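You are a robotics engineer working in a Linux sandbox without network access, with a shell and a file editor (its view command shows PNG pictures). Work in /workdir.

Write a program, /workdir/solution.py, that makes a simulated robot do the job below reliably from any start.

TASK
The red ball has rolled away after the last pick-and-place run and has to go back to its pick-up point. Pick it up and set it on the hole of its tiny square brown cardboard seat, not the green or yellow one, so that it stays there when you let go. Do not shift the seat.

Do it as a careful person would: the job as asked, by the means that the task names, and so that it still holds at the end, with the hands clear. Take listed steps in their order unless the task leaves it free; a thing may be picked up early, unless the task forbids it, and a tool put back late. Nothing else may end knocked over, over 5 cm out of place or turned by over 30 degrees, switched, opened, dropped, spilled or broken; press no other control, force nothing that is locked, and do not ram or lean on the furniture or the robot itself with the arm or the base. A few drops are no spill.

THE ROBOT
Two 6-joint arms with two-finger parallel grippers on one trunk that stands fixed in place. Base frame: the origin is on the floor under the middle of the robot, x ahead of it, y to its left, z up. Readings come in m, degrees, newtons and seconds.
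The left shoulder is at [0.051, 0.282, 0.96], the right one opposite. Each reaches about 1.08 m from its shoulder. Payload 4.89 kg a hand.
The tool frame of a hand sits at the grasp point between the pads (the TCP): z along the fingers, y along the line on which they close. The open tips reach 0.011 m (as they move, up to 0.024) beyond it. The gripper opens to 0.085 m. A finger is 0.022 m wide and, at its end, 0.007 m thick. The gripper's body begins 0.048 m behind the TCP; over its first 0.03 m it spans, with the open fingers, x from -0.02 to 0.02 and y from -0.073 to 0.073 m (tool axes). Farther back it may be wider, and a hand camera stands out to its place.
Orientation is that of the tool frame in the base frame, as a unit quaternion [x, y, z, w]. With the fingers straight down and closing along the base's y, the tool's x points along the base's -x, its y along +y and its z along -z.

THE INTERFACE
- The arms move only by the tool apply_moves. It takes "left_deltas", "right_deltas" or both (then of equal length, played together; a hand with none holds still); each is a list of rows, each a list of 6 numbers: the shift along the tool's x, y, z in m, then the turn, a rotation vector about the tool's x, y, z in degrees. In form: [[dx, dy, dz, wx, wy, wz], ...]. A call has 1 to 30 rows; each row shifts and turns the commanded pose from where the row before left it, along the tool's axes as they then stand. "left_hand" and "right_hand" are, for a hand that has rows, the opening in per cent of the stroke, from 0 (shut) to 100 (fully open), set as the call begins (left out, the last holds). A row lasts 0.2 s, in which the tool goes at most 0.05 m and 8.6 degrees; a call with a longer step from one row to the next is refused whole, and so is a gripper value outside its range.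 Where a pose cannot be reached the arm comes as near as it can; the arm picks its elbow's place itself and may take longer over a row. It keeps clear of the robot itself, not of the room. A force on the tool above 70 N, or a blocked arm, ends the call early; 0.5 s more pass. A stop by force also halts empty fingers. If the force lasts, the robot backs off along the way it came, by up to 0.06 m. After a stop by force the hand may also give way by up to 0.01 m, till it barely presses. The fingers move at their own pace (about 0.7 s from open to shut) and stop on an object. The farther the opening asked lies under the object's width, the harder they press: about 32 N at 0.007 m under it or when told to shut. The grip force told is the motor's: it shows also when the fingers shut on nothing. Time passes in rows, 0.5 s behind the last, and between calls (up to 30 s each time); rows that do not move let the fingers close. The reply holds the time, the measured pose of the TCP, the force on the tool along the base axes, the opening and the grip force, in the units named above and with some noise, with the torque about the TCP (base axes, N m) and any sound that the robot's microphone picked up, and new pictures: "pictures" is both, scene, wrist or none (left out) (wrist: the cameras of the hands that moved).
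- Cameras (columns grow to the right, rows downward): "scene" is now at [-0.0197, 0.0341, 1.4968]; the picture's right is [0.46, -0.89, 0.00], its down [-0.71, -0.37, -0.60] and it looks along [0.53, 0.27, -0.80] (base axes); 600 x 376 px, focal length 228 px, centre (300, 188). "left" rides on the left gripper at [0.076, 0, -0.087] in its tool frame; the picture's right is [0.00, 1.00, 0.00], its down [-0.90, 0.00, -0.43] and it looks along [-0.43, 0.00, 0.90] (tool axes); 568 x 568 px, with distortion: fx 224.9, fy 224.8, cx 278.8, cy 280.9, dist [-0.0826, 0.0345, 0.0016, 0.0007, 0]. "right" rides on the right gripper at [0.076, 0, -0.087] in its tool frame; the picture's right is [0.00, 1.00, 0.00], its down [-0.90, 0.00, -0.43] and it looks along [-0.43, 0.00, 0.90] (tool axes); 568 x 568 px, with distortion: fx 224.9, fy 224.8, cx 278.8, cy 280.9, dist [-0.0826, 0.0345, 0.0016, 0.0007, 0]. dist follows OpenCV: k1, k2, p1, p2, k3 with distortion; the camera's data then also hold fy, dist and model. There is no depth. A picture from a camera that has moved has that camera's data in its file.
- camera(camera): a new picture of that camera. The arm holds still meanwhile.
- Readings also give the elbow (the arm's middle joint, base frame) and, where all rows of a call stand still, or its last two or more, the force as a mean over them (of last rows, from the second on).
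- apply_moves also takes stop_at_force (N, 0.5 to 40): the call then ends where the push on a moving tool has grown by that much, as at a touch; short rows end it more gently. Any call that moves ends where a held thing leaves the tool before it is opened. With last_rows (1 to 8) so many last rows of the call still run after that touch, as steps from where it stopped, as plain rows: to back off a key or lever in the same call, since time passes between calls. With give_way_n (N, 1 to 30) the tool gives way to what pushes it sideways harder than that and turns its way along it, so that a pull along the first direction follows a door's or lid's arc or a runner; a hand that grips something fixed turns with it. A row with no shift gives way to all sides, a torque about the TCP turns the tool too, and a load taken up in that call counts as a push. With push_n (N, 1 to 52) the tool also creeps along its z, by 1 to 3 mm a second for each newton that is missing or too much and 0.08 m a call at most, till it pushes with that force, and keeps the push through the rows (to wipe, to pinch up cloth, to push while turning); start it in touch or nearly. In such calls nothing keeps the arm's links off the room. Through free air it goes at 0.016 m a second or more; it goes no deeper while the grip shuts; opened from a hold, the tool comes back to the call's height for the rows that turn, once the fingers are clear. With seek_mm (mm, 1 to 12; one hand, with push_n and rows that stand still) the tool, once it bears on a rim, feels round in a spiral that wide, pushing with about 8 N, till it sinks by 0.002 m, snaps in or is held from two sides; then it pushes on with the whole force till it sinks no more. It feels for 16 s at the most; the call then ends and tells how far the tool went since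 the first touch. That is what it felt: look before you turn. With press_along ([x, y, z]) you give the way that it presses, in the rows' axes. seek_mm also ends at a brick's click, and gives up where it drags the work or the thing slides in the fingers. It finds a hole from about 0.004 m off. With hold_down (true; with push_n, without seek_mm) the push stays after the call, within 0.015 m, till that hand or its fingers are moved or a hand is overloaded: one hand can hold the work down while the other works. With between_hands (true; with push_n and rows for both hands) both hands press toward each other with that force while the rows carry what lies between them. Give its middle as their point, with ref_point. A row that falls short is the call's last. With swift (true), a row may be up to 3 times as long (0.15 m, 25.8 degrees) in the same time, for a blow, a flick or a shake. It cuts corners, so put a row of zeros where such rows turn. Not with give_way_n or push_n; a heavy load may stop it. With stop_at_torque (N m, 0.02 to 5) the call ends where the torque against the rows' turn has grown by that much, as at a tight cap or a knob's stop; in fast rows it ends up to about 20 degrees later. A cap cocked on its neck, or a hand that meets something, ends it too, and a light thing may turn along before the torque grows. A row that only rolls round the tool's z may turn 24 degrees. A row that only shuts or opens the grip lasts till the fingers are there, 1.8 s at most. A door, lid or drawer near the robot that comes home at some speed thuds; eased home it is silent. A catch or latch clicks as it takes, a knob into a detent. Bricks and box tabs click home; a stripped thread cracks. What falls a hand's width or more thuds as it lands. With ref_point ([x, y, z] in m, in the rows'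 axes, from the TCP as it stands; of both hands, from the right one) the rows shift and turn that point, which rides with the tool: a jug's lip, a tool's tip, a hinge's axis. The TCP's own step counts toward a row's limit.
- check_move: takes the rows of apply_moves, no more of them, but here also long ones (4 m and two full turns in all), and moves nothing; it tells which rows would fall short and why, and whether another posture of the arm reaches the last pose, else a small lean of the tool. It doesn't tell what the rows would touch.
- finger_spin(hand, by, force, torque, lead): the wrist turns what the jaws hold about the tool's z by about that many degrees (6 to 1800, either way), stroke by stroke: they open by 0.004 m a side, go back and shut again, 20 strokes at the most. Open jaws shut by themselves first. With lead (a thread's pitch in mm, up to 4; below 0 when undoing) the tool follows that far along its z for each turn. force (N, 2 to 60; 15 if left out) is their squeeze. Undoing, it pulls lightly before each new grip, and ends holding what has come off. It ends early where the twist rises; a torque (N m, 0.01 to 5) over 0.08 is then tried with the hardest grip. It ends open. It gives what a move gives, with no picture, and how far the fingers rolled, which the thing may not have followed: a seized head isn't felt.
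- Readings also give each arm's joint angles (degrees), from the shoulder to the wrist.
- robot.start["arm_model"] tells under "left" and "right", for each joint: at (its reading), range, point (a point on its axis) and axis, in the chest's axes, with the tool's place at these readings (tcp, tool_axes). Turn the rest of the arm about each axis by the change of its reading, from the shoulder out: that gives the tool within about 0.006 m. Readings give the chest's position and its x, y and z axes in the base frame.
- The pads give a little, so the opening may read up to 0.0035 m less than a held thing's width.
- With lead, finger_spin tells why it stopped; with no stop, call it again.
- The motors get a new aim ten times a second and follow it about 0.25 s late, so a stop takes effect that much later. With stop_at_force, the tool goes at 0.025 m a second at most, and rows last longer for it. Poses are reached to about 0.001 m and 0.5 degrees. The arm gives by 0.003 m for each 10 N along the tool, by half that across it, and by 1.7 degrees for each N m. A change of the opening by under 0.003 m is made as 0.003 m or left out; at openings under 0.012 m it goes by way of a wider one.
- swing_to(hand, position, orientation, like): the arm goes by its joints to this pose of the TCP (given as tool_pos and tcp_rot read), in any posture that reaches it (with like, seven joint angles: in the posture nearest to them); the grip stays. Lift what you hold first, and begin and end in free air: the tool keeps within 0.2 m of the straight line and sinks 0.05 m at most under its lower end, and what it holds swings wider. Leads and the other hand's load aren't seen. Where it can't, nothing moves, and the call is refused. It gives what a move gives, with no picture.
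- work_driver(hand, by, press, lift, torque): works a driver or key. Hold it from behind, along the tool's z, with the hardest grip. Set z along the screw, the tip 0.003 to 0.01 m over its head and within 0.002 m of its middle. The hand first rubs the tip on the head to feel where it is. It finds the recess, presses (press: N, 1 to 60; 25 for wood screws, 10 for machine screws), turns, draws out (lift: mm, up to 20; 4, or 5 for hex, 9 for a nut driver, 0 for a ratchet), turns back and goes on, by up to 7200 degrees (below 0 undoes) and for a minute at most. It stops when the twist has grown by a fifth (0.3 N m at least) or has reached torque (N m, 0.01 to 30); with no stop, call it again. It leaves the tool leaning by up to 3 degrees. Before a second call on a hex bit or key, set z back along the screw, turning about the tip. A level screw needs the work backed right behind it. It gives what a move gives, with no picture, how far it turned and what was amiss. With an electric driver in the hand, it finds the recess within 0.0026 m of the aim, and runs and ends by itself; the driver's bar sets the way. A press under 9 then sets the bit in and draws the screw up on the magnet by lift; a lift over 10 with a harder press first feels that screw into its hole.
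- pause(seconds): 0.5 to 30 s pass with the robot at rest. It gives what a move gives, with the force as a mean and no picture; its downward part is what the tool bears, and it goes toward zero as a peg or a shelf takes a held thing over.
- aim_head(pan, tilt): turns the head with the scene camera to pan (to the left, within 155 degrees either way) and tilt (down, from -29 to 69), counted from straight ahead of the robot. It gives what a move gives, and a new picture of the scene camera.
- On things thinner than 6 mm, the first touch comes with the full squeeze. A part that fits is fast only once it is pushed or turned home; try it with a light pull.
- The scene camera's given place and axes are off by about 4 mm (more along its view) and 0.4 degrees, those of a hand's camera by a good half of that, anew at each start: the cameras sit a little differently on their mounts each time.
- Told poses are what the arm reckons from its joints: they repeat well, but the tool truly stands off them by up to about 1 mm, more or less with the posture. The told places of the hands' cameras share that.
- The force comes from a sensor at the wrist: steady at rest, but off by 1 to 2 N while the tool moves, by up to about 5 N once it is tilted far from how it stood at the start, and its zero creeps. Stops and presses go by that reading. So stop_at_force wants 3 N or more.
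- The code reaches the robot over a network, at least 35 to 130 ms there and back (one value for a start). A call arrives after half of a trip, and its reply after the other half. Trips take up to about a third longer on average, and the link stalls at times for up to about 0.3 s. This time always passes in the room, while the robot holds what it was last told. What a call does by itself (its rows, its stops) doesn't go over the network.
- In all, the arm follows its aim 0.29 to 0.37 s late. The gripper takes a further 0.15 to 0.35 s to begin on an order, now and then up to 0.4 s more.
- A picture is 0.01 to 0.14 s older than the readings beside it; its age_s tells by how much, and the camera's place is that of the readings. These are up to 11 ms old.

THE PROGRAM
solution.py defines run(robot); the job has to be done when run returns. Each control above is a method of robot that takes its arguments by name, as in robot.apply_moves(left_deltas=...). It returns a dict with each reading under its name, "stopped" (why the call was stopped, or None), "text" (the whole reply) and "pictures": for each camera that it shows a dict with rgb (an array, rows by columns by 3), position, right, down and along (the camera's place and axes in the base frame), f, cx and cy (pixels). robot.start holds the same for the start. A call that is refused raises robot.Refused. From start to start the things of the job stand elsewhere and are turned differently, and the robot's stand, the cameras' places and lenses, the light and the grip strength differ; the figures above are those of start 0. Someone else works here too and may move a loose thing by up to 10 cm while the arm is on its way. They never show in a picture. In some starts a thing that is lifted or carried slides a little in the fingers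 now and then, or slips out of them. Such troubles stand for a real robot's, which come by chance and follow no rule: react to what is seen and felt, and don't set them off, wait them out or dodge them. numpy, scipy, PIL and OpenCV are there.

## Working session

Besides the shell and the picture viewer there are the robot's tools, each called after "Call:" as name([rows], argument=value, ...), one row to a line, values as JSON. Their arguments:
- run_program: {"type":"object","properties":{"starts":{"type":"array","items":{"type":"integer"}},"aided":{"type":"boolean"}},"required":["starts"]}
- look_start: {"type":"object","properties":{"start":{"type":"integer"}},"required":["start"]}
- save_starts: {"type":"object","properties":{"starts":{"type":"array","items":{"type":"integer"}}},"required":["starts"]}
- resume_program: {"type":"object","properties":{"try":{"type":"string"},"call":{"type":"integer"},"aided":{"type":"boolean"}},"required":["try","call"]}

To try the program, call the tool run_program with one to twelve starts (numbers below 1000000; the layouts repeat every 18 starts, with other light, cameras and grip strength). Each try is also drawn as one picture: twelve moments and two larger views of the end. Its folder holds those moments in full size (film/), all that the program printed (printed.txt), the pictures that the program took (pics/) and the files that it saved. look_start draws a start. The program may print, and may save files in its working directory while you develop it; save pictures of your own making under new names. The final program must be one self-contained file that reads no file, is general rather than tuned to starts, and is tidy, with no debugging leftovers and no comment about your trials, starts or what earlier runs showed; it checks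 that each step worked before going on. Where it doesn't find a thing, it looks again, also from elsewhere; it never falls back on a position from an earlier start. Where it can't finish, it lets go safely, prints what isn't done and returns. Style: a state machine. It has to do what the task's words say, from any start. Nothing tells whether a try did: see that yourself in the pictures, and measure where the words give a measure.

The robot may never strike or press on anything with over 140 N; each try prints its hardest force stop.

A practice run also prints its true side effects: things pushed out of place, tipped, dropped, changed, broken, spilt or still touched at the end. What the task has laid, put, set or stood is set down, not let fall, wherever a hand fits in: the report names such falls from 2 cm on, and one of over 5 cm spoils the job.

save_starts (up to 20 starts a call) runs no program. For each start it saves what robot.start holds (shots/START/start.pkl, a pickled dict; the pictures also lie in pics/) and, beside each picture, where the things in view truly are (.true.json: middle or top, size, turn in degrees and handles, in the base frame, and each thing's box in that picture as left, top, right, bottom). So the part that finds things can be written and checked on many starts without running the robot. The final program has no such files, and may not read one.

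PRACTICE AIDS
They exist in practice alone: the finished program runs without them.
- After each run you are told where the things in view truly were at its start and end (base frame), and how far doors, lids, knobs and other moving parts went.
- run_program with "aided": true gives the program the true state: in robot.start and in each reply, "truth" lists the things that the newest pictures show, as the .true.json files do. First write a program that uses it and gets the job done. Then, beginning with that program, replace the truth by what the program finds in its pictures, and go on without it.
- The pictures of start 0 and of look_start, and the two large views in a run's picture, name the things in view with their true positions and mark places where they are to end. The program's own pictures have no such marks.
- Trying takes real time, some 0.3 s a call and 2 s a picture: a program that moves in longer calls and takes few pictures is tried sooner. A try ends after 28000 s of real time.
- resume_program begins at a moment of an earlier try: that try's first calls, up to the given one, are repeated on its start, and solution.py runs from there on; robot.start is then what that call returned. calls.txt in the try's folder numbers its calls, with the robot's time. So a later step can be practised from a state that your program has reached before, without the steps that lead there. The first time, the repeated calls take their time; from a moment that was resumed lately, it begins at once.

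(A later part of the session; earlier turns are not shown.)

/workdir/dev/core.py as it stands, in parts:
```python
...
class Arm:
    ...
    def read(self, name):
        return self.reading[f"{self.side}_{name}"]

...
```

```bash
cd /workdir && wc -l dev/core.py && sed -n 1,380p dev/core.py
```

```text
717 dev/core.py
"""Set the red ball on the hole of its brown cardboard seat.

One hand does the job. It leans forward with its camera on top, which gives it
the longest reach and lets the camera look straight down on ball and seat. Both
are measured with that camera in the same attitude, so that the error of its
mount cancels; heights are found by a light touch.
"""
from collections import Counter
from contextlib import suppress

import cv2
import numpy as np
from scipy import ndimage
from scipy.spatial.transform import Rotation

# The things (m).
BALL_RADIUS = 0.0165
HOLE_WIDTH = 0.010
SEAT_HEIGHT = 0.006                     # of its top over the desk, roughly
SEATED = np.sqrt(BALL_RADIUS ** 2 - (HOLE_WIDTH / 2) ** 2)  # ball's middle over the seat's top

# The hand (m, degrees, newtons).
GRIP = np.array([-0.0015, 0.0, 0.015])  # where the ball's middle is held, in the tool frame
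STROKE = 0.085
PICK_OPENING = 0.056
RELEASE_OPENING = 0.044
LEANS = range(32, 47)                   # of the fingers from the plumb line, when working
TOUCH_FORCE = 3.0                       # ends a move that looks for a touch
GUARD_FORCE = 8.0                       # ends a move that expects none

# Heights of the grip point over the desk (m).
SURVEY_HEIGHT = 0.20
CARRY_HEIGHT = 0.12

PATIENCE = 12                           # how often one state may be entered

UP = np.array([0.0, 0.0, 1.0])
LEVEL = np.array([1.0, 1.0, 0.0])


class Trouble(Exception):
    """The job can't go on."""


class Interrupted(Exception):
    """A step broke off; the job can be taken up again."""


def unit(v):
    return v / np.linalg.norm(v, axis=-1, keepdims=True)


def apart(a, b):
    """Level distance between two points."""
    return np.linalg.norm((a - b)[..., :2], axis=-1)


def at_height(point, z):
    return np.array([point[0], point[1], z])


# ---------------------------------------------------------------- pictures

class View:
    """A picture with its camera's geometry."""

    def __init__(self, picture):
        self.rgb = picture["rgb"].astype(np.float32)
        self.origin = np.array(picture["position"], float)
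        self.axes = np.array([picture["right"], picture["down"], picture["along"]], float)
        self.matrix = np.array([[picture["f"], 0, picture["cx"]],
                                [0, picture.get("fy", picture["f"]), picture["cy"]],
                                [0, 0, 1.0]])
        self.dist = np.array(picture.get("dist", np.zeros(5)), float)

    def slopes(self, points):
        """Rightward and downward slope of the lines of sight to the points."""
        local = ((points - self.origin) @ self.axes.T).astype(np.float32)
        depth = np.maximum(local[..., 2], 1e-3)
        return np.clip(local[..., 0] / depth, -3, 3), np.clip(local[..., 1] / depth, -3, 3)

    def sample(self, points):
        """Colours seen at a two-dimensional array of points; black outside the picture."""
        x, y = self.slopes(points)
        k1, k2, p1, p2, k3 = self.dist.astype(np.float32)
        (fx, _, cx), (_, fy, cy), _ = self.matrix.astype(np.float32)
        r2 = x * x + y * y
        gain = 1 + r2 * (k1 + r2 * (k2 + r2 * k3))
        columns = cx + fx * (x * gain + 2 * p1 * x * y + p2 * (r2 + 2 * x * x))
        rows = cy + fy * (y * gain + 2 * p2 * x * y + p1 * (r2 + 2 * y * y))
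        return cv2.remap(self.rgb, columns, rows, cv2.INTER_LINEAR)

    def rays(self, pixels):
        flat = cv2.undistortPoints(np.array(pixels, float).reshape(-1, 1, 2), self.matrix, self.dist)
        return unit(np.c_[flat[:, 0], np.ones(len(flat))] @ self.axes)

    def beyond_fingers(self, points):
        """Which points a hand's camera sees above the fingers and what they hold."""
        return self.slopes(points)[1] < 0.03

    def slide_to(self, point, z):
        """The point at height z on the line of sight to this one."""
        ray = point - self.origin
        return self.origin + ray * (z - self.origin[2]) / ray[2]


def triangulate(views, points):
    """Where the lines of sight from the views to their points meet, and by how much they miss."""
    across = [np.eye(3) - np.outer(ray, ray)
              for ray in (unit(p - v.origin) for v, p in zip(views, points))]
    meet = np.linalg.solve(sum(across), sum(a @ v.origin for a, v in zip(across, views)))
    return meet, max(np.linalg.norm(a @ (meet - v.origin)) for a, v in zip(across, views))


def redness(rgb):
    return (rgb[..., 0] - rgb[..., 1:].max(-1)) / (rgb[..., 0] + 10)


def fit_cone(rays, weights=1.0):
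    """Axis and half angle of the cone that the unit rays lie on."""
    weights = np.broadcast_to(weights, len(rays))
    normal = np.linalg.lstsq(rays * weights[:, None], weights, rcond=None)[0]
    return unit(normal), np.arccos(min(1 / np.linalg.norm(normal), 1))


def cone_misses(rays, cone):
    return np.abs(np.arccos(np.clip(rays @ cone[0], -1, 1)) - cone[1])


def red_outline(view, cone, span):
    """Rays to where red ends on spokes round the cone's axis, and how sharply it ends there."""
    axis, half = cone
    pixel = 1 / view.matrix[0, 0]
    turns = np.linspace(0, 2 * np.pi, 72, endpoint=False)
    angles = half + np.linspace(-1, 1, 41) * max(span * half, 2.5 * pixel)
    first = unit(np.cross(axis, view.axes[0]))
    spokes = np.outer(np.cos(turns), first) + np.outer(np.sin(turns), np.cross(axis, first))
    rays = axis * np.cos(angles)[:, None] + spokes[:, None] * np.sin(angles)[:, None]
    rgb = ndimage.gaussian_filter1d(view.sample(view.origin + rays), 0.7, axis=0, mode="wrap")
    per_pixel = pixel / (angles[1] - angles[0])
    rise = per_pixel * ndimage.gaussian_filter1d(rgb[..., 1] - 0.35 * rgb[..., 0], 0.8 * per_pixel,
                                                 axis=1, order=1, mode="nearest")
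    inward = np.maximum(np.arange(len(angles)) - round(2 * per_pixel), 0)
    rise *= redness(rgb)[:, inward] > 0.4
    return rays[np.arange(len(turns)), rise.argmax(1)], np.clip(rise.max(1), 0, 15)


def fit_ball(view, cone):
    """The ball's middle from its outline, and the share of that outline which is round."""
    pixel = 1 / view.matrix[0, 0]
    for span in (0.5, 0.2, 0.12):
        if not 1.5 * pixel < cone[1] < 0.4:
            return None
        rays, sharpness = red_outline(view, cone, span)
        slack = max(0.02 * cone[1], 0.4 * pixel)
        guesses = [fit_cone(rays[(start + np.array(steps)) % len(rays)])
                   for start in range(0, len(rays), 2)
                   for steps in ((0, 24, 48), (0, 10, 41), (0, 14, 28))]
        cone = max(guesses, key=lambda c: sharpness @ (cone_misses(rays, c) < slack))
        for _ in range(4):
            weights = np.sqrt(sharpness) * np.clip(1 - (cone_misses(rays, cone) / 2.5 / slack) ** 2, 0, 1)
            if np.count_nonzero(weights) < 15:
                return None
            cone = fit_cone(rays, weights)
    roundness = np.mean((sharpness > 2) & (cone_misses(rays, cone) < 2 * slack))
    pale_rim = 0.5 * pixel
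    return view.origin + cone[0] * BALL_RADIUS / np.sin(cone[1] + pale_rim), roundness


def red_balls(view):
    """(middle, roundness) of every red patch, taken as a ball of the known size."""
    rgb = cv2.GaussianBlur(view.rgb, (0, 0), 0.7)
    red = ((redness(rgb) > 0.5) & (rgb[..., 0] > 35)).astype(np.uint8)
    contours = cv2.findContours(red, cv2.RETR_EXTERNAL, cv2.CHAIN_APPROX_NONE)[0]
    fits = [fit_ball(view, fit_cone(view.rays(c))) for c in contours if cv2.contourArea(c) >= 10]
    return [fit for fit in fits if fit]


def level_grid(centre, half, cell, turn=0.0):
    """A level square of points round the centre, turned by that many radians."""
    steps = np.arange(-round(half / cell), round(half / cell) + 1) * cell
    cos, sin = np.cos(turn), np.sin(turn)
    return centre + steps[:, None, None] * [cos, sin, 0] + steps[None, :, None] * [-sin, cos, 0]


def side_means(image, offset, width, length):
    """For each cell, the means over the four sides of a square round it (sizes in cells)."""
    across, along = cv2.blur(image, (length, width)), cv2.blur(image, (width, length))
    return np.array([np.roll(across, offset, 0), np.roll(across, -offset, 0),
                     np.roll(along, offset, 1), np.roll(along, -offset, 1)])


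def seat_likeness(view, points):
    """On a grid of millimetres: how much an even brown square frame stands out on all sides."""
    log = np.log(view.sample(points) + 8)
    tint = cv2.GaussianBlur(log[..., 0] - log[..., 1], (0, 0), 1)
    frame, squares, yellow = (side_means(x, 8, 3, 19) for x in (tint, tint ** 2, log[..., 1] - log[..., 2]))
    mean = frame.mean(0)
    unevenness = np.sqrt(np.maximum(squares.mean(0) - mean ** 2, 0))
    likeness = (frame - side_means(tint, 15, 3, 25)).min(0) - unevenness
    brown = (mean > 0.1) & (mean < 0.6) & (yellow.min(0) > 0.1) & (yellow.max(0) < 0.8)
    return np.where(brown & view.beyond_fingers(points), likeness, 0).astype(np.float32)


def find_seat(views, centre, half):
    """The place near the centre, at its height, where all the views show the seat; or None."""
    best, place = 0.04, None
    for turn in np.radians(np.arange(0, 90, 15)):
        points = level_grid(centre, half, 0.001, turn)
        maps = [seat_likeness(view, points) for view in views]
        agreed = np.min([cv2.dilate(m, np.ones((5, 5))) for m in maps], axis=0)
        peak = np.unravel_index((agreed + 0.1 * sum(maps)).argmax(), agreed.shape)
        if agreed[peak] > best:
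            best, place = agreed[peak], points[peak]
    return place


def fit_hole(view, near):
    """The middle of the square hole close to this point, at its height; or None."""
    best, place = 0.1, None
    cell = HOLE_WIDTH / 40
    for turn in np.radians(np.arange(0, 90, 5)):
        points = level_grid(near, 0.012, cell, turn)
        log = np.log(view.sample(points) + 8)
        edges = np.linalg.norm(side_means(log, 23, 5, 33) - side_means(log, 17, 5, 33), axis=-1)
        contrast = np.exp(np.log(edges + 0.01).mean(0)) * (apart(points, near) < 0.005)
        peak = np.unravel_index(contrast.argmax(), contrast.shape)
        if contrast[peak] > best:
            best, place = contrast[peak], points[peak]
    return place


# ---------------------------------------------------------------- arms

def attitude(lean, heading):
    """Tool axes with the fingers leaning toward the heading (degrees) and the camera on top."""
    return Rotation.from_euler("yz", [-lean, heading], degrees=True).as_matrix() @ np.diag([1.0, -1.0, -1.0])


def ahead_of(axes):
    """The level direction in which the hand heads."""
    return unit(axes[:, 0] * LEVEL)


def turn_between(start, end):
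    """Rotation vector, in the base frame, from one set of axes to another."""
    return Rotation.from_matrix(end @ start.T).as_rotvec()


def tip_depth(axes, opening):
    """How far the lowest corner of the finger tips lies under the grip point."""
    reach = 0.024 - 0.013 * (max(opening - 0.01, 0) / (STROKE - 0.01)) ** 2.2
    corners = np.array([[0.011, 0, reach], [-0.011, 0, reach]])
    return -((corners - GRIP) @ axes[2]).min()


class Chain:
    """The joints of one arm. Poses are those of the grip point."""

    def __init__(self, start, side):
        model = start["arm_model"][side]
        chest, chest_axes = np.array(start["chest position"]), np.array(start["chest axes"])
        self.used = [i for i, (low, high) in enumerate(model["range"]) if high > low]
        self.home = np.radians(model["at"])[self.used]
        self.limits = np.radians(model["range"])[self.used]
        self.points = np.array(model["point"])[self.used] @ chest_axes + chest
        self.pivots = unit(np.array(model["axis"])[self.used] @ chest_axes)
        self.axes = Rotation.from_matrix((np.array(model["tool_axes"]) @ chest_axes).T).as_matrix()
        self.grip = np.array(model["tcp"]) @ chest_axes + chest + self.axes @ GRIP

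    def forward(self, joints):
        """Grip point, tool axes, and a point on and the direction of each joint's axis."""
        turn, shift, points, pivots = np.eye(3), np.zeros(3), [], []
        own_turns = Rotation.from_rotvec(self.pivots * (joints - self.home)[:, None]).as_matrix()
        for point, pivot, own in zip(self.points, self.pivots, own_turns):
            points.append(turn @ point + shift)
            pivots.append(turn @ pivot)
            shift = shift + turn @ (point - own @ point)
            turn = turn @ own
        return turn @ self.grip + shift, turn @ self.axes, np.array(points), np.array(pivots)

    def solve(self, point, axes):
        """Joint angles for a pose with room to the joints' limits and a bent elbow; or None."""
        joints = self.home.copy()
        for _ in range(40):
            now, now_axes, points, pivots = self.forward(joints)
            error = np.r_[point - now, 0.1 * turn_between(now_axes, axes)]
            if np.linalg.norm(error) < 1e-4:
                break
            slopes = np.r_[np.cross(pivots, now - points).T, 0.1 * pivots.T]
            step = np.linalg.solve(slopes.T @ slopes + 1e-5 * np.eye(6), slopes.T @ error)
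            joints[:5] += step[:5] * min(1, 0.4 / np.abs(step[:5]).max())
            joints[:5] = np.clip(joints[:5], *self.limits[:5].T)
            joints[5] = (joints[5] + step[5] + np.pi) % (2 * np.pi) - np.pi
        else:
            return None
        room = np.minimum(joints - self.limits[:, 0], self.limits[:, 1] - joints)
        return joints if (room > np.radians([3, 3, 12, 3, 3, 3])).all() else None


class Arm:
    """One arm: its readings, moves, fingers and camera."""

    def __init__(self, robot, side):
        self.robot, self.side = robot, side
        self.inward = 1 if side == "right" else -1
        self.chain = Chain(robot.start, side)
        self.reading = robot.start

    def read(self, name):
        return self.reading[f"{self.side}_{name}"]

    @property
    def axes(self):
        return Rotation.from_quat(self.read("tcp_rot")).as_matrix()

    @property
    def point(self):
        return np.array(self.read("tool_pos")) + self.axes @ GRIP

    @property
    def holding(self):
        return self.read("width") > BALL_RADIUS and self.read("gripper_force") > 5

    def reaching(self, point, turn=0, leans=LEANS):
        """The first of these leans at which the point is reached, as tool axes; or None.

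        The turn is counted from the heading in which the arm reaches farthest.
        """
        way = point - self.chain.points[0]
        heading = np.degrees(np.arctan2(way[1], way[0])) + (6 + turn) * self.inward
        for lean in leans:
            if self.chain.solve(point, attitude(lean, heading)) is not None:
                return attitude(lean, heading)
        return None

    def attitude_for(self, point, blocked):
        """The attitude to try at the point after that many were blocked."""
        upright = [(turn, [0]) for turn in (135, 45, 0, 90)]
        found = []
        for turn, leans in [(0, LEANS), *upright, (25, LEANS), (-40, LEANS)]:
            axes = self.reaching(point, turn, leans)
            if axes is not None:
                found.append(axes)
            if len(found) > blocked:
                return axes
        if not found:
            raise Interrupted("the place is out of reach")
        return found[blocked % len(found)]

    def above(self, point, z, axes):
        """The place at height z over the point, drawn back as far as the arm's reach asks."""
        outward = unit((point - self.chain.points[0]) * LEVEL)
        for back in np.arange(0, 0.1, 0.01):
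            place = at_height(point - back * outward, z)
            if self.chain.solve(place, axes) is not None:
                return place
        return at_height(point, z)

    def look(self):
        return View(self.robot.camera(camera=self.side)["pictures"][self.side])

    def play(self, rows, **options):
        self.reading = self.robot.apply_moves(**{f"{self.side}_deltas": rows}, **options)
        return self.reading["stopped"]

    def set_fingers(self, opening):
        self.play([[0.0] * 6] * 2, **{f"{self.side}_hand": 100 * opening / STROKE})

    def attitudes_to(self, point, axes):
        """Tool axes as a function of the share of the way; wide turns follow the joints' range."""
        start_axes = self.axes
        turn = turn_between(start_axes, axes)
        if np.linalg.norm(turn) < 0.1:
            return lambda share: Rotation.from_rotvec(turn * share).as_matrix() @ start_axes
        joints = np.radians(self.read("joint angles"))[self.chain.used]
        goal = self.chain.solve(point, axes)
        if goal is None:
            raise Interrupted("the pose is out of reach")
        return lambda share: axes if share == 1 else self.chain.forward(joints + (goal - joints) * share)[1]
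```

```bash
cd /workdir && sed -n 380,760p dev/core.py; echo ------; cat dev/tail.py; echo -----; cat dev/show.sh
```

```text
        return lambda share: axes if share == 1 else self.chain.forward(joints + (goal - joints) * share)[1]

    def rows_to(self, point, axes, step):
        """Rows that take the grip point straight to the pose; each makes up for the last one's rounding."""
        axes_at, start = self.attitudes_to(point, axes), self.point
        samples = [axes_at(share) for share in np.linspace(0, 1, 21)]
        swing = 20 * max(np.linalg.norm(turn_between(a, b)) for a, b in zip(samples, samples[1:]))
        count = int(np.ceil(max(np.linalg.norm(point - start) / step, np.degrees(swing) / 7.5, 1)))
        rows, tcp, tcp_axes = [], start - self.axes @ GRIP, self.axes
        for index in range(1, count + 1):
            spin = np.round(np.degrees(turn_between(tcp_axes, axes_at(index / count))) @ tcp_axes, 1)
            next_axes = tcp_axes @ Rotation.from_rotvec(spin, degrees=True).as_matrix()
            next_tcp = start + (point - start) * index / count - next_axes @ GRIP
            shift = np.round((next_tcp - tcp) @ tcp_axes, 4)
            rows.append(np.r_[shift, spin].tolist())
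            tcp, tcp_axes = tcp + tcp_axes @ shift, next_axes
        return rows

    def travel(self, point, axes, step, **options):
        """Move; return whether the hand got there."""
        rows = self.rows_to(point, self.axes if axes is None else axes, step)
        for first in range(0, len(rows), 30):
            if self.play(rows[first:first + 30], **options):
                return False
        return np.linalg.norm(self.point - point) < 0.005

    def move(self, point, axes=None, step=0.03):
        """Move through air that is known to be free."""
        if not self.travel(point, axes, step):
            raise Interrupted(self.reading["stopped"] or "the hand fell short of its goal")

    def creep(self, point, axes=None):
        """Move where something may be in the way; return whether the hand got there."""
        return self.travel(point, axes, 0.005, stop_at_force=GUARD_FORCE)

    def feel(self, point, axes=None, step=0.0008):
        """Move very slowly; return whether a touch ended the move."""
        self.travel(point, axes, step, stop_at_force=TOUCH_FORCE)
        return bool(self.reading["stopped"])

    def park(self):
        """Return to the starting pose, draw back toward the trunk and go to the arm's own side."""
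        if np.linalg.norm(self.point - self.chain.grip) > 0.01:
            self.move(self.chain.grip, self.chain.axes)
        self.move(np.array([0.38, self.point[1], max(self.point[2], 1.0)]))
        self.move(np.array([0.38, -0.35 * self.inward, 1.05]))


# ---------------------------------------------------------------- the job

class Job:
    """The state machine. Each state is a method that returns the next state, or None at the end."""

    def __init__(self, robot):
        self.robot = robot
        self.arm, self.idle = Arm(robot, "right"), Arm(robot, "left")
        self.desk = None            # height of the desk
        self.clearing = None        # where the ball lay at first: free desk to look round from
        self.ball = None            # middle of the ball where it lies, or last lay
        self.seat = None            # middle of the top of the seat's hole
        self.ball_axes = None       # attitude of the hand at the ball
        self.seat_axes = None       # attitude of the hand at the seat
        self.blocked = Counter()    # attitudes given up at "ball" and at "seat"
        self.visits = Counter()     # how often each state was entered

    def run(self):
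        state = self.spot_ball
        while state:
            self.visits[state] += 1
            if self.visits[state] > PATIENCE:
                raise Trouble(f"the step {state.__name__} was tried {PATIENCE} times in vain")
            try:
                state = state()
            except (Interrupted, self.robot.Refused) as reason:
                print(f"{state.__name__} broke off: {reason}")
                state = self.regroup

    @property
    def place(self):
        """Where the ball's middle belongs."""
        return self.seat + SEATED * UP

    # -- looking

    def ball_in(self, views):
        """The best sighting of the ball lying on the desk, or None."""
        low, high = (0.6, 0.9) if self.desk is None else (self.desk - 0.03, self.desk + 0.09)
        found = [(roundness - 0.3 * np.linalg.norm(middle - view.origin), middle)
                 for view in views for middle, roundness in red_balls(view)
                 if roundness > 0.78 and low < middle[2] < high and np.hypot(*middle[:2]) < 1.25]
        return max(found, key=lambda item: item[0])[1] if found else None

    def ball_near(self, point, within):
        """The ball's middle, which the hand's camera has to show within that distance of the point."""
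        for _ in range(2):
            found = [(roundness, middle) for middle, roundness in red_balls(self.arm.look())
                     if roundness > 0.45 and apart(middle, point) < within and abs(middle[2] - point[2]) < 0.04]
            if found:
                return max(found, key=lambda item: item[0])[1]
        raise Interrupted("the ball is not where it should be")

    def held_ball(self):
        """The middle of the ball in the fingers."""
        if not self.arm.holding:
            raise Interrupted("the ball has left the fingers")
        return self.ball_near(self.arm.point, 0.03)

    def head_views(self):
        for pan, tilt in ((0, 48), (-25, 52), (25, 52), (0, 65), (0, 35)):
            yield View(self.robot.aim_head(pan=pan, tilt=tilt)["pictures"]["scene"])

    def lookouts(self):
        """Views of the desk from one place after another."""
        yield self.arm.look()
        yield self.idle.look()
        yield from self.head_views()
        if self.seat is None:
            for arm in (self.idle, self.arm):
                arm.park()
                yield arm.look()
        else:
            for share in (0.7, 0.35, 0.0, -0.25):
                yield self.view_from(self.clearing + share * (self.seat - self.clearing))
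        yield from self.head_views()

    def view_from(self, point):
        """The hand's view from high over the point."""
        goal = at_height(point, self.desk + SURVEY_HEIGHT)
        self.arm.move(goal, self.arm.attitude_for(goal, 0))
        return self.arm.look()

    # -- handling

    def rise(self):
        """Go up till the things on the desk are below the hand."""
        arm, height = self.arm, self.desk + CARRY_HEIGHT
        if arm.point[2] < height - 0.005:
            arm.move(arm.above(arm.point, height, arm.axes), step=0.015)

    def let_go(self):
        """Open the fingers a little and lift them off the ball."""
        arm = self.arm
        arm.set_fingers(RELEASE_OPENING)
        if arm.read("width") < RELEASE_OPENING - 0.005:
            raise Interrupted("the fingers did not open")
        arm.move(arm.above(arm.point, arm.point[2] + 0.035, arm.axes), step=0.007)

    def lower_and_let_go(self):
        """Set the ball down right under the hand."""
        self.arm.creep(at_height(self.arm.point, self.desk + 0.04))
        self.arm.feel(at_height(self.arm.point, self.desk - 0.02))
        self.let_go()

    # -- states

    def spot_ball(self):
        """Find the ball with the hands and the head."""
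        for view in self.lookouts():
            ball = self.ball_in([view])
            if ball is not None:
                break
        else:
            raise Trouble("the ball is nowhere to be seen")
        self.ball = ball
        if self.clearing is None:
            self.idle.park()
            self.clearing, self.desk = ball, ball[2] - BALL_RADIUS
        return self.spot_seat if self.seat is None else self.choose_hand

    def spot_seat(self):
        """Look for the seat from pairs of places over the free desk."""
        for ahead, inward in ((0.03, -0.03), (0.13, 0.0), (-0.08, 0.05), (0.05, 0.06)):
            views = [self.view_from(self.clearing + [ahead, (inward + shift) * self.arm.inward, 0])
                     for shift in (0.0, 0.08)]
            ball = self.ball_in(views) if self.seat is None else None
            if ball is not None:
                self.ball, self.desk = ball, ball[2] - BALL_RADIUS
            seat = find_seat(views, at_height(views[0].origin + [0.2, 0, 0], self.desk + SEAT_HEIGHT), 0.35)
            if seat is not None:
                self.seat = seat
                return self.choose_hand
        raise Trouble("the brown seat is nowhere to be seen")

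    def choose_hand(self):
        """Keep the hand unless the other one reaches the seat much more upright."""
        own, other = (arm.reaching(self.place) for arm in (self.arm, self.idle))
        if own is None and other is None:
            raise Trouble("the seat is out of reach")
        if own is None or (other is not None and own[2, 2] - other[2, 2] > 0.06):
            if self.arm.holding:
                return self.put_back
            self.arm.park()
            self.arm, self.idle = self.idle, self.arm
            self.view_from(self.clearing)
        return self.carry if self.arm.holding else self.approach_ball

    def approach_ball(self):
        """Come over the ball, following it by sight if it has moved."""
        arm = self.arm
        arm.set_fingers(PICK_OPENING)
        self.ball_axes = arm.attitude_for(self.ball, self.blocked["ball"])
        if not arm.creep(arm.above(self.ball, self.desk + CARRY_HEIGHT, self.ball_axes), self.ball_axes):
            return self.change_grasp
        expected, self.ball = self.ball, self.ball_near(self.ball, 0.2)
        return self.approach_ball if apart(self.ball, expected) > 0.015 else self.grasp

    def grasp(self):
        """Straddle the ball, feel for what it lies on, and shut the fingers at its height."""
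        arm, axes = self.arm, self.ball_axes
        for height in (0.045, 0.012):
            if not arm.creep(arm.above(self.ball, self.ball[2] + height, axes), axes):
                return self.change_grasp
            self.ball = self.ball_near(self.ball, 0.006)
        arm.feel(self.ball - 0.03 * UP, axes)
        felt = arm.point[2] - tip_depth(axes, PICK_OPENING) + BALL_RADIUS
        if felt > self.ball[2] + 0.011:
            return self.change_grasp
        arm.move(at_height(self.ball, max(felt, self.ball[2] - 0.012)), axes, step=0.004)
        self.ball_near(self.ball, 0.005)
        arm.set_fingers(0)
        if abs(arm.read("width") - 2 * BALL_RADIUS) > 0.004:
            arm.set_fingers(PICK_OPENING)
            return self.change_grasp
        return self.carry

    def change_grasp(self):
        """Something is in the hand's way at the ball: come from another side next."""
        self.blocked["ball"] += 1
        return self.regroup

    def carry(self):
        """Take the ball over the things on the desk, to just short of the seat."""
        self.rise()
        self.held_ball()
        self.seat_axes = self.arm.attitude_for(self.place, self.blocked["seat"])
        short = self.seat - 0.08 * ahead_of(self.seat_axes)
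        self.arm.move(at_height(short, self.desk + CARRY_HEIGHT), self.seat_axes, step=0.02)
        return self.aim

    def aim(self):
        """Measure the hole from two sides, looking past the held ball."""
        axes, views, holes = self.seat_axes, [], []
        for aside in (-0.02, 0.02):
            if not self.arm.creep(self.seat - 0.055 * ahead_of(axes) + aside * axes[:, 1] + 0.075 * UP, axes):
                return self.change_approach
            views.append(self.arm.look())
            seat = find_seat(views[-1:], self.seat, 0.04)
            holes.append(None if seat is None else fit_hole(views[-1], seat))
            if holes[-1] is None:
                self.rise()
                return self.spot_seat
        hole, miss = triangulate(views, holes)
        if miss > 0.001 or abs(hole[2] - self.desk - SEAT_HEIGHT) > 0.025:
            raise Interrupted("the two views of the hole disagree")
        expected, self.seat = self.seat, hole
        return self.carry if apart(hole, expected) > 0.015 else self.set_down

    def set_down(self):
        """Centre the ball, wherever it sits in the fingers, over the hole and lower it to a touch."""
        arm, axes, place = self.arm, self.seat_axes, self.place
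        offset = np.zeros(3)
        for height in (0.02, 0.008, 0.008, 0.008):
            if not arm.creep(place + height * UP - offset, axes):
                return self.change_approach
            ball = self.held_ball()
            offset = ball - arm.point
            offset[2] = min(offset[2], 0.008)   # no lower, or the finger tips would land first
            if height < 0.02 and apart(ball, place) < 0.0008:
                break
        touched = arm.feel(place - 0.015 * UP - offset, axes, step=0.0005)
        ball = self.held_ball()
        gap = ball[2] - place[2]
        if not touched or apart(ball, place) > 0.0025:
            arm.move(arm.point + 0.012 * UP, axes, step=0.005)
            return self.regroup
        if gap > (0.004 if self.visits[self.put_back] < 2 else 0.012):
            return self.put_back
        return self.release

    def change_approach(self):
        """Something is in the hand's way at the seat: come from another side next."""
        self.blocked["seat"] += 1
        return self.regroup

    def put_back(self):
        """Set the ball down where it was taken, so as to take it afresh."""
        self.rise()
        self.arm.move(self.arm.above(self.ball, self.desk + CARRY_HEIGHT, self.ball_axes), self.ball_axes, step=0.02)
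        self.lower_and_let_go()
        return self.regroup

    def release(self):
        """Leave the ball on the hole."""
        self.let_go()
        return self.verify

    def verify(self):
        """See that the ball stays on the hole as the hand withdraws, and that no seat is left empty."""
        self.ball_near(self.place, 0.003)
        self.rise()
        self.robot.pause(seconds=1.5)
        self.ball_near(self.place, 0.004)
        empty = find_seat([self.view_from(self.seat - 0.15 * unit((self.seat - self.clearing) * LEVEL))],
                          self.seat, 0.11)
        if empty is not None:
            self.seat = empty
            return self.regroup
        self.ball_near(self.place, 0.015)
        return None

    def regroup(self):
        """Get clear of the desk and take up the job from what is in the hand."""
        if self.arm.holding:
            return self.carry
        if self.desk is not None:
            self.rise()
        self.robot.pause(seconds=2)
        return self.spot_ball

    def withdraw(self):
        """Give up safely: set down what is held and lift the hand clear."""
        for step in (self.put_back, self.lower_and_let_go):
            with suppress(Interrupted, self.robot.Refused):
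                if self.arm.holding:
                    step()
        with suppress(Interrupted, self.robot.Refused):
            if self.desk is not None:
                self.rise()


def run(robot):
    job = Job(robot)
    try:
        job.run()
        print("Done: the red ball rests on the hole of its seat.")
    except Trouble as reason:
        job.withdraw()
        print(f"Not done: the red ball is not on its seat; {reason}.")
------


# ---- development trace (not part of the final program)
import functools as _ft
_f = open('dbg.txt', 'w')
np.set_printoptions(precision=4, suppress=True, linewidth=200)
def _log(*a): print(*a, file=_f, flush=True)
def _short(x):
    if isinstance(x, np.ndarray): return str(x) if x.size <= 6 else f'<{x.shape}>'
    if isinstance(x, (tuple, list)): return '(' + ','.join(_short(y) for y in x[:4]) + ')'
    if isinstance(x, float): return f'{x:.4f}'
    if x is None or isinstance(x, (bool, int, str, np.bool_)): return str(x)[:70]
    return getattr(x, '__name__', '.')
def _trace(owner, name, after=None):
    fn = getattr(owner, name) if isinstance(owner, type) else owner[name]
    @_ft.wraps(fn)
    def w(*a, **k):
        r = fn(*a, **k)
        _log(' ', name, ' '.join(_short(x) for x in a[1:]), '->', _short(r), after(*a) if after else '')
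        return r
    setattr(owner, name, w) if isinstance(owner, type) else owner.__setitem__(name, w)
_st = lambda arm, *a: f"{arm.side[0]} at {arm.point} F{arm.read('force')} j{arm.read('joint angles')[-1]} w{arm.read('width')} t{arm.reading['time_s']} {'STOP' if arm.reading.get('stopped') else ''} {arm.reading.get('sound', '')}"
_trace(Arm, 'travel', _st); _trace(Arm, 'set_fingers', _st)
for _n in ('find_seat', 'fit_hole', 'triangulate'): _trace(globals(), _n)
for _n, _v in list(vars(Job).items()):
    if callable(_v) and _n[0] != '_' and _n not in ('run', 'rise', 'held_ball', 'lookouts', 'head_views', 'view_from'): _trace(Job, _n)
-----
#!/bin/bash
# compact view of a trace: dev/show.sh runs/X [from-pattern]
sed -n "/${2:-.}/,\$p" $1/dbg.txt | sed 's/<(3, 3)>/A/g; s/ F\[[^]]*\]//; s/\[ /[/g; s/  */ /g; s/ \]/]/g' | cut -c1-135
```

```bash
cd /workdir && cat dev/core.py dev/tail.py > solution.py && python -c "import ast;ast.parse(open('solution.py').read())" && cat dev/exp_touch.py | head -40; ls runs | tail -5
```

```text
def _seat(job):
    r=job.robot.camera(camera=job.arm.side); T={t['name']:t for t in r['truth']}
    s=T.get('brown ball seat'); return (np.array(s.get('top',s.get('centre')))[:2] if s else np.array([np.nan]*2)), np.array(T['red ball']['centre'])
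def _exp(self):
    arm,axes,place=self.arm,self.seat_axes,self.place
    ah=ahead_of(axes)[:2]; M=np.array([ah,[-ah[1],ah[0]]])
    s0,_=_seat(self); home=arm.point.copy()
    for name in ['a','b','a','d']*2:
        offset=np.zeros(3)
        for height in (0.012,0.008,0.008,0.008):
            arm.creep(place+height*UP-offset,axes); ball=self.held_ball(); offset=(ball-arm.point)*LEVEL
            if height<0.01 and apart(ball,place)<0.0006: break
        goal=place-0.025*UP-offset; f0=np.array(arm.read('force'))
        if name=='a': arm.travel(goal,axes,0.0005,stop_at_force=3)
        if name=='b': arm.travel(goal,axes,0.00025,stop_at_force=3)
        if name=='c': arm.travel(goal,axes,0.0003,stop_at_force=1.5)
        if name=='d': arm.travel(goal,axes,0.0005,stop_at_force=3,last_rows=1) if False else arm.travel(goal,axes,0.0003,stop_at_force=2)
        txt=arm.reading['text'][:0]; p=arm.point.copy(); f=np.array(arm.read('force'))-f0; st=arm.reading['stopped']
        _,b=_seat(self)
        arm.move(home,axes,step=0.008); s1,_=_seat(self)
        _log('EXP',name,'tool',(M@(p-goal)[:2]*1e3).round(1),'z %.4f'%p[2],'ball-seat',(M@(b[:2]-s0)*1e3).round(1),'bz %.4f'%b[2],'F',f.round(1),'seat shift',(M@(s1-s0)*1e3).round(1),st if name=='b' and st else '')
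        s0=s1
    return None
Job.set_down=_exp
008_start202
008_start203
009_start103
009_start110
010_start103
```

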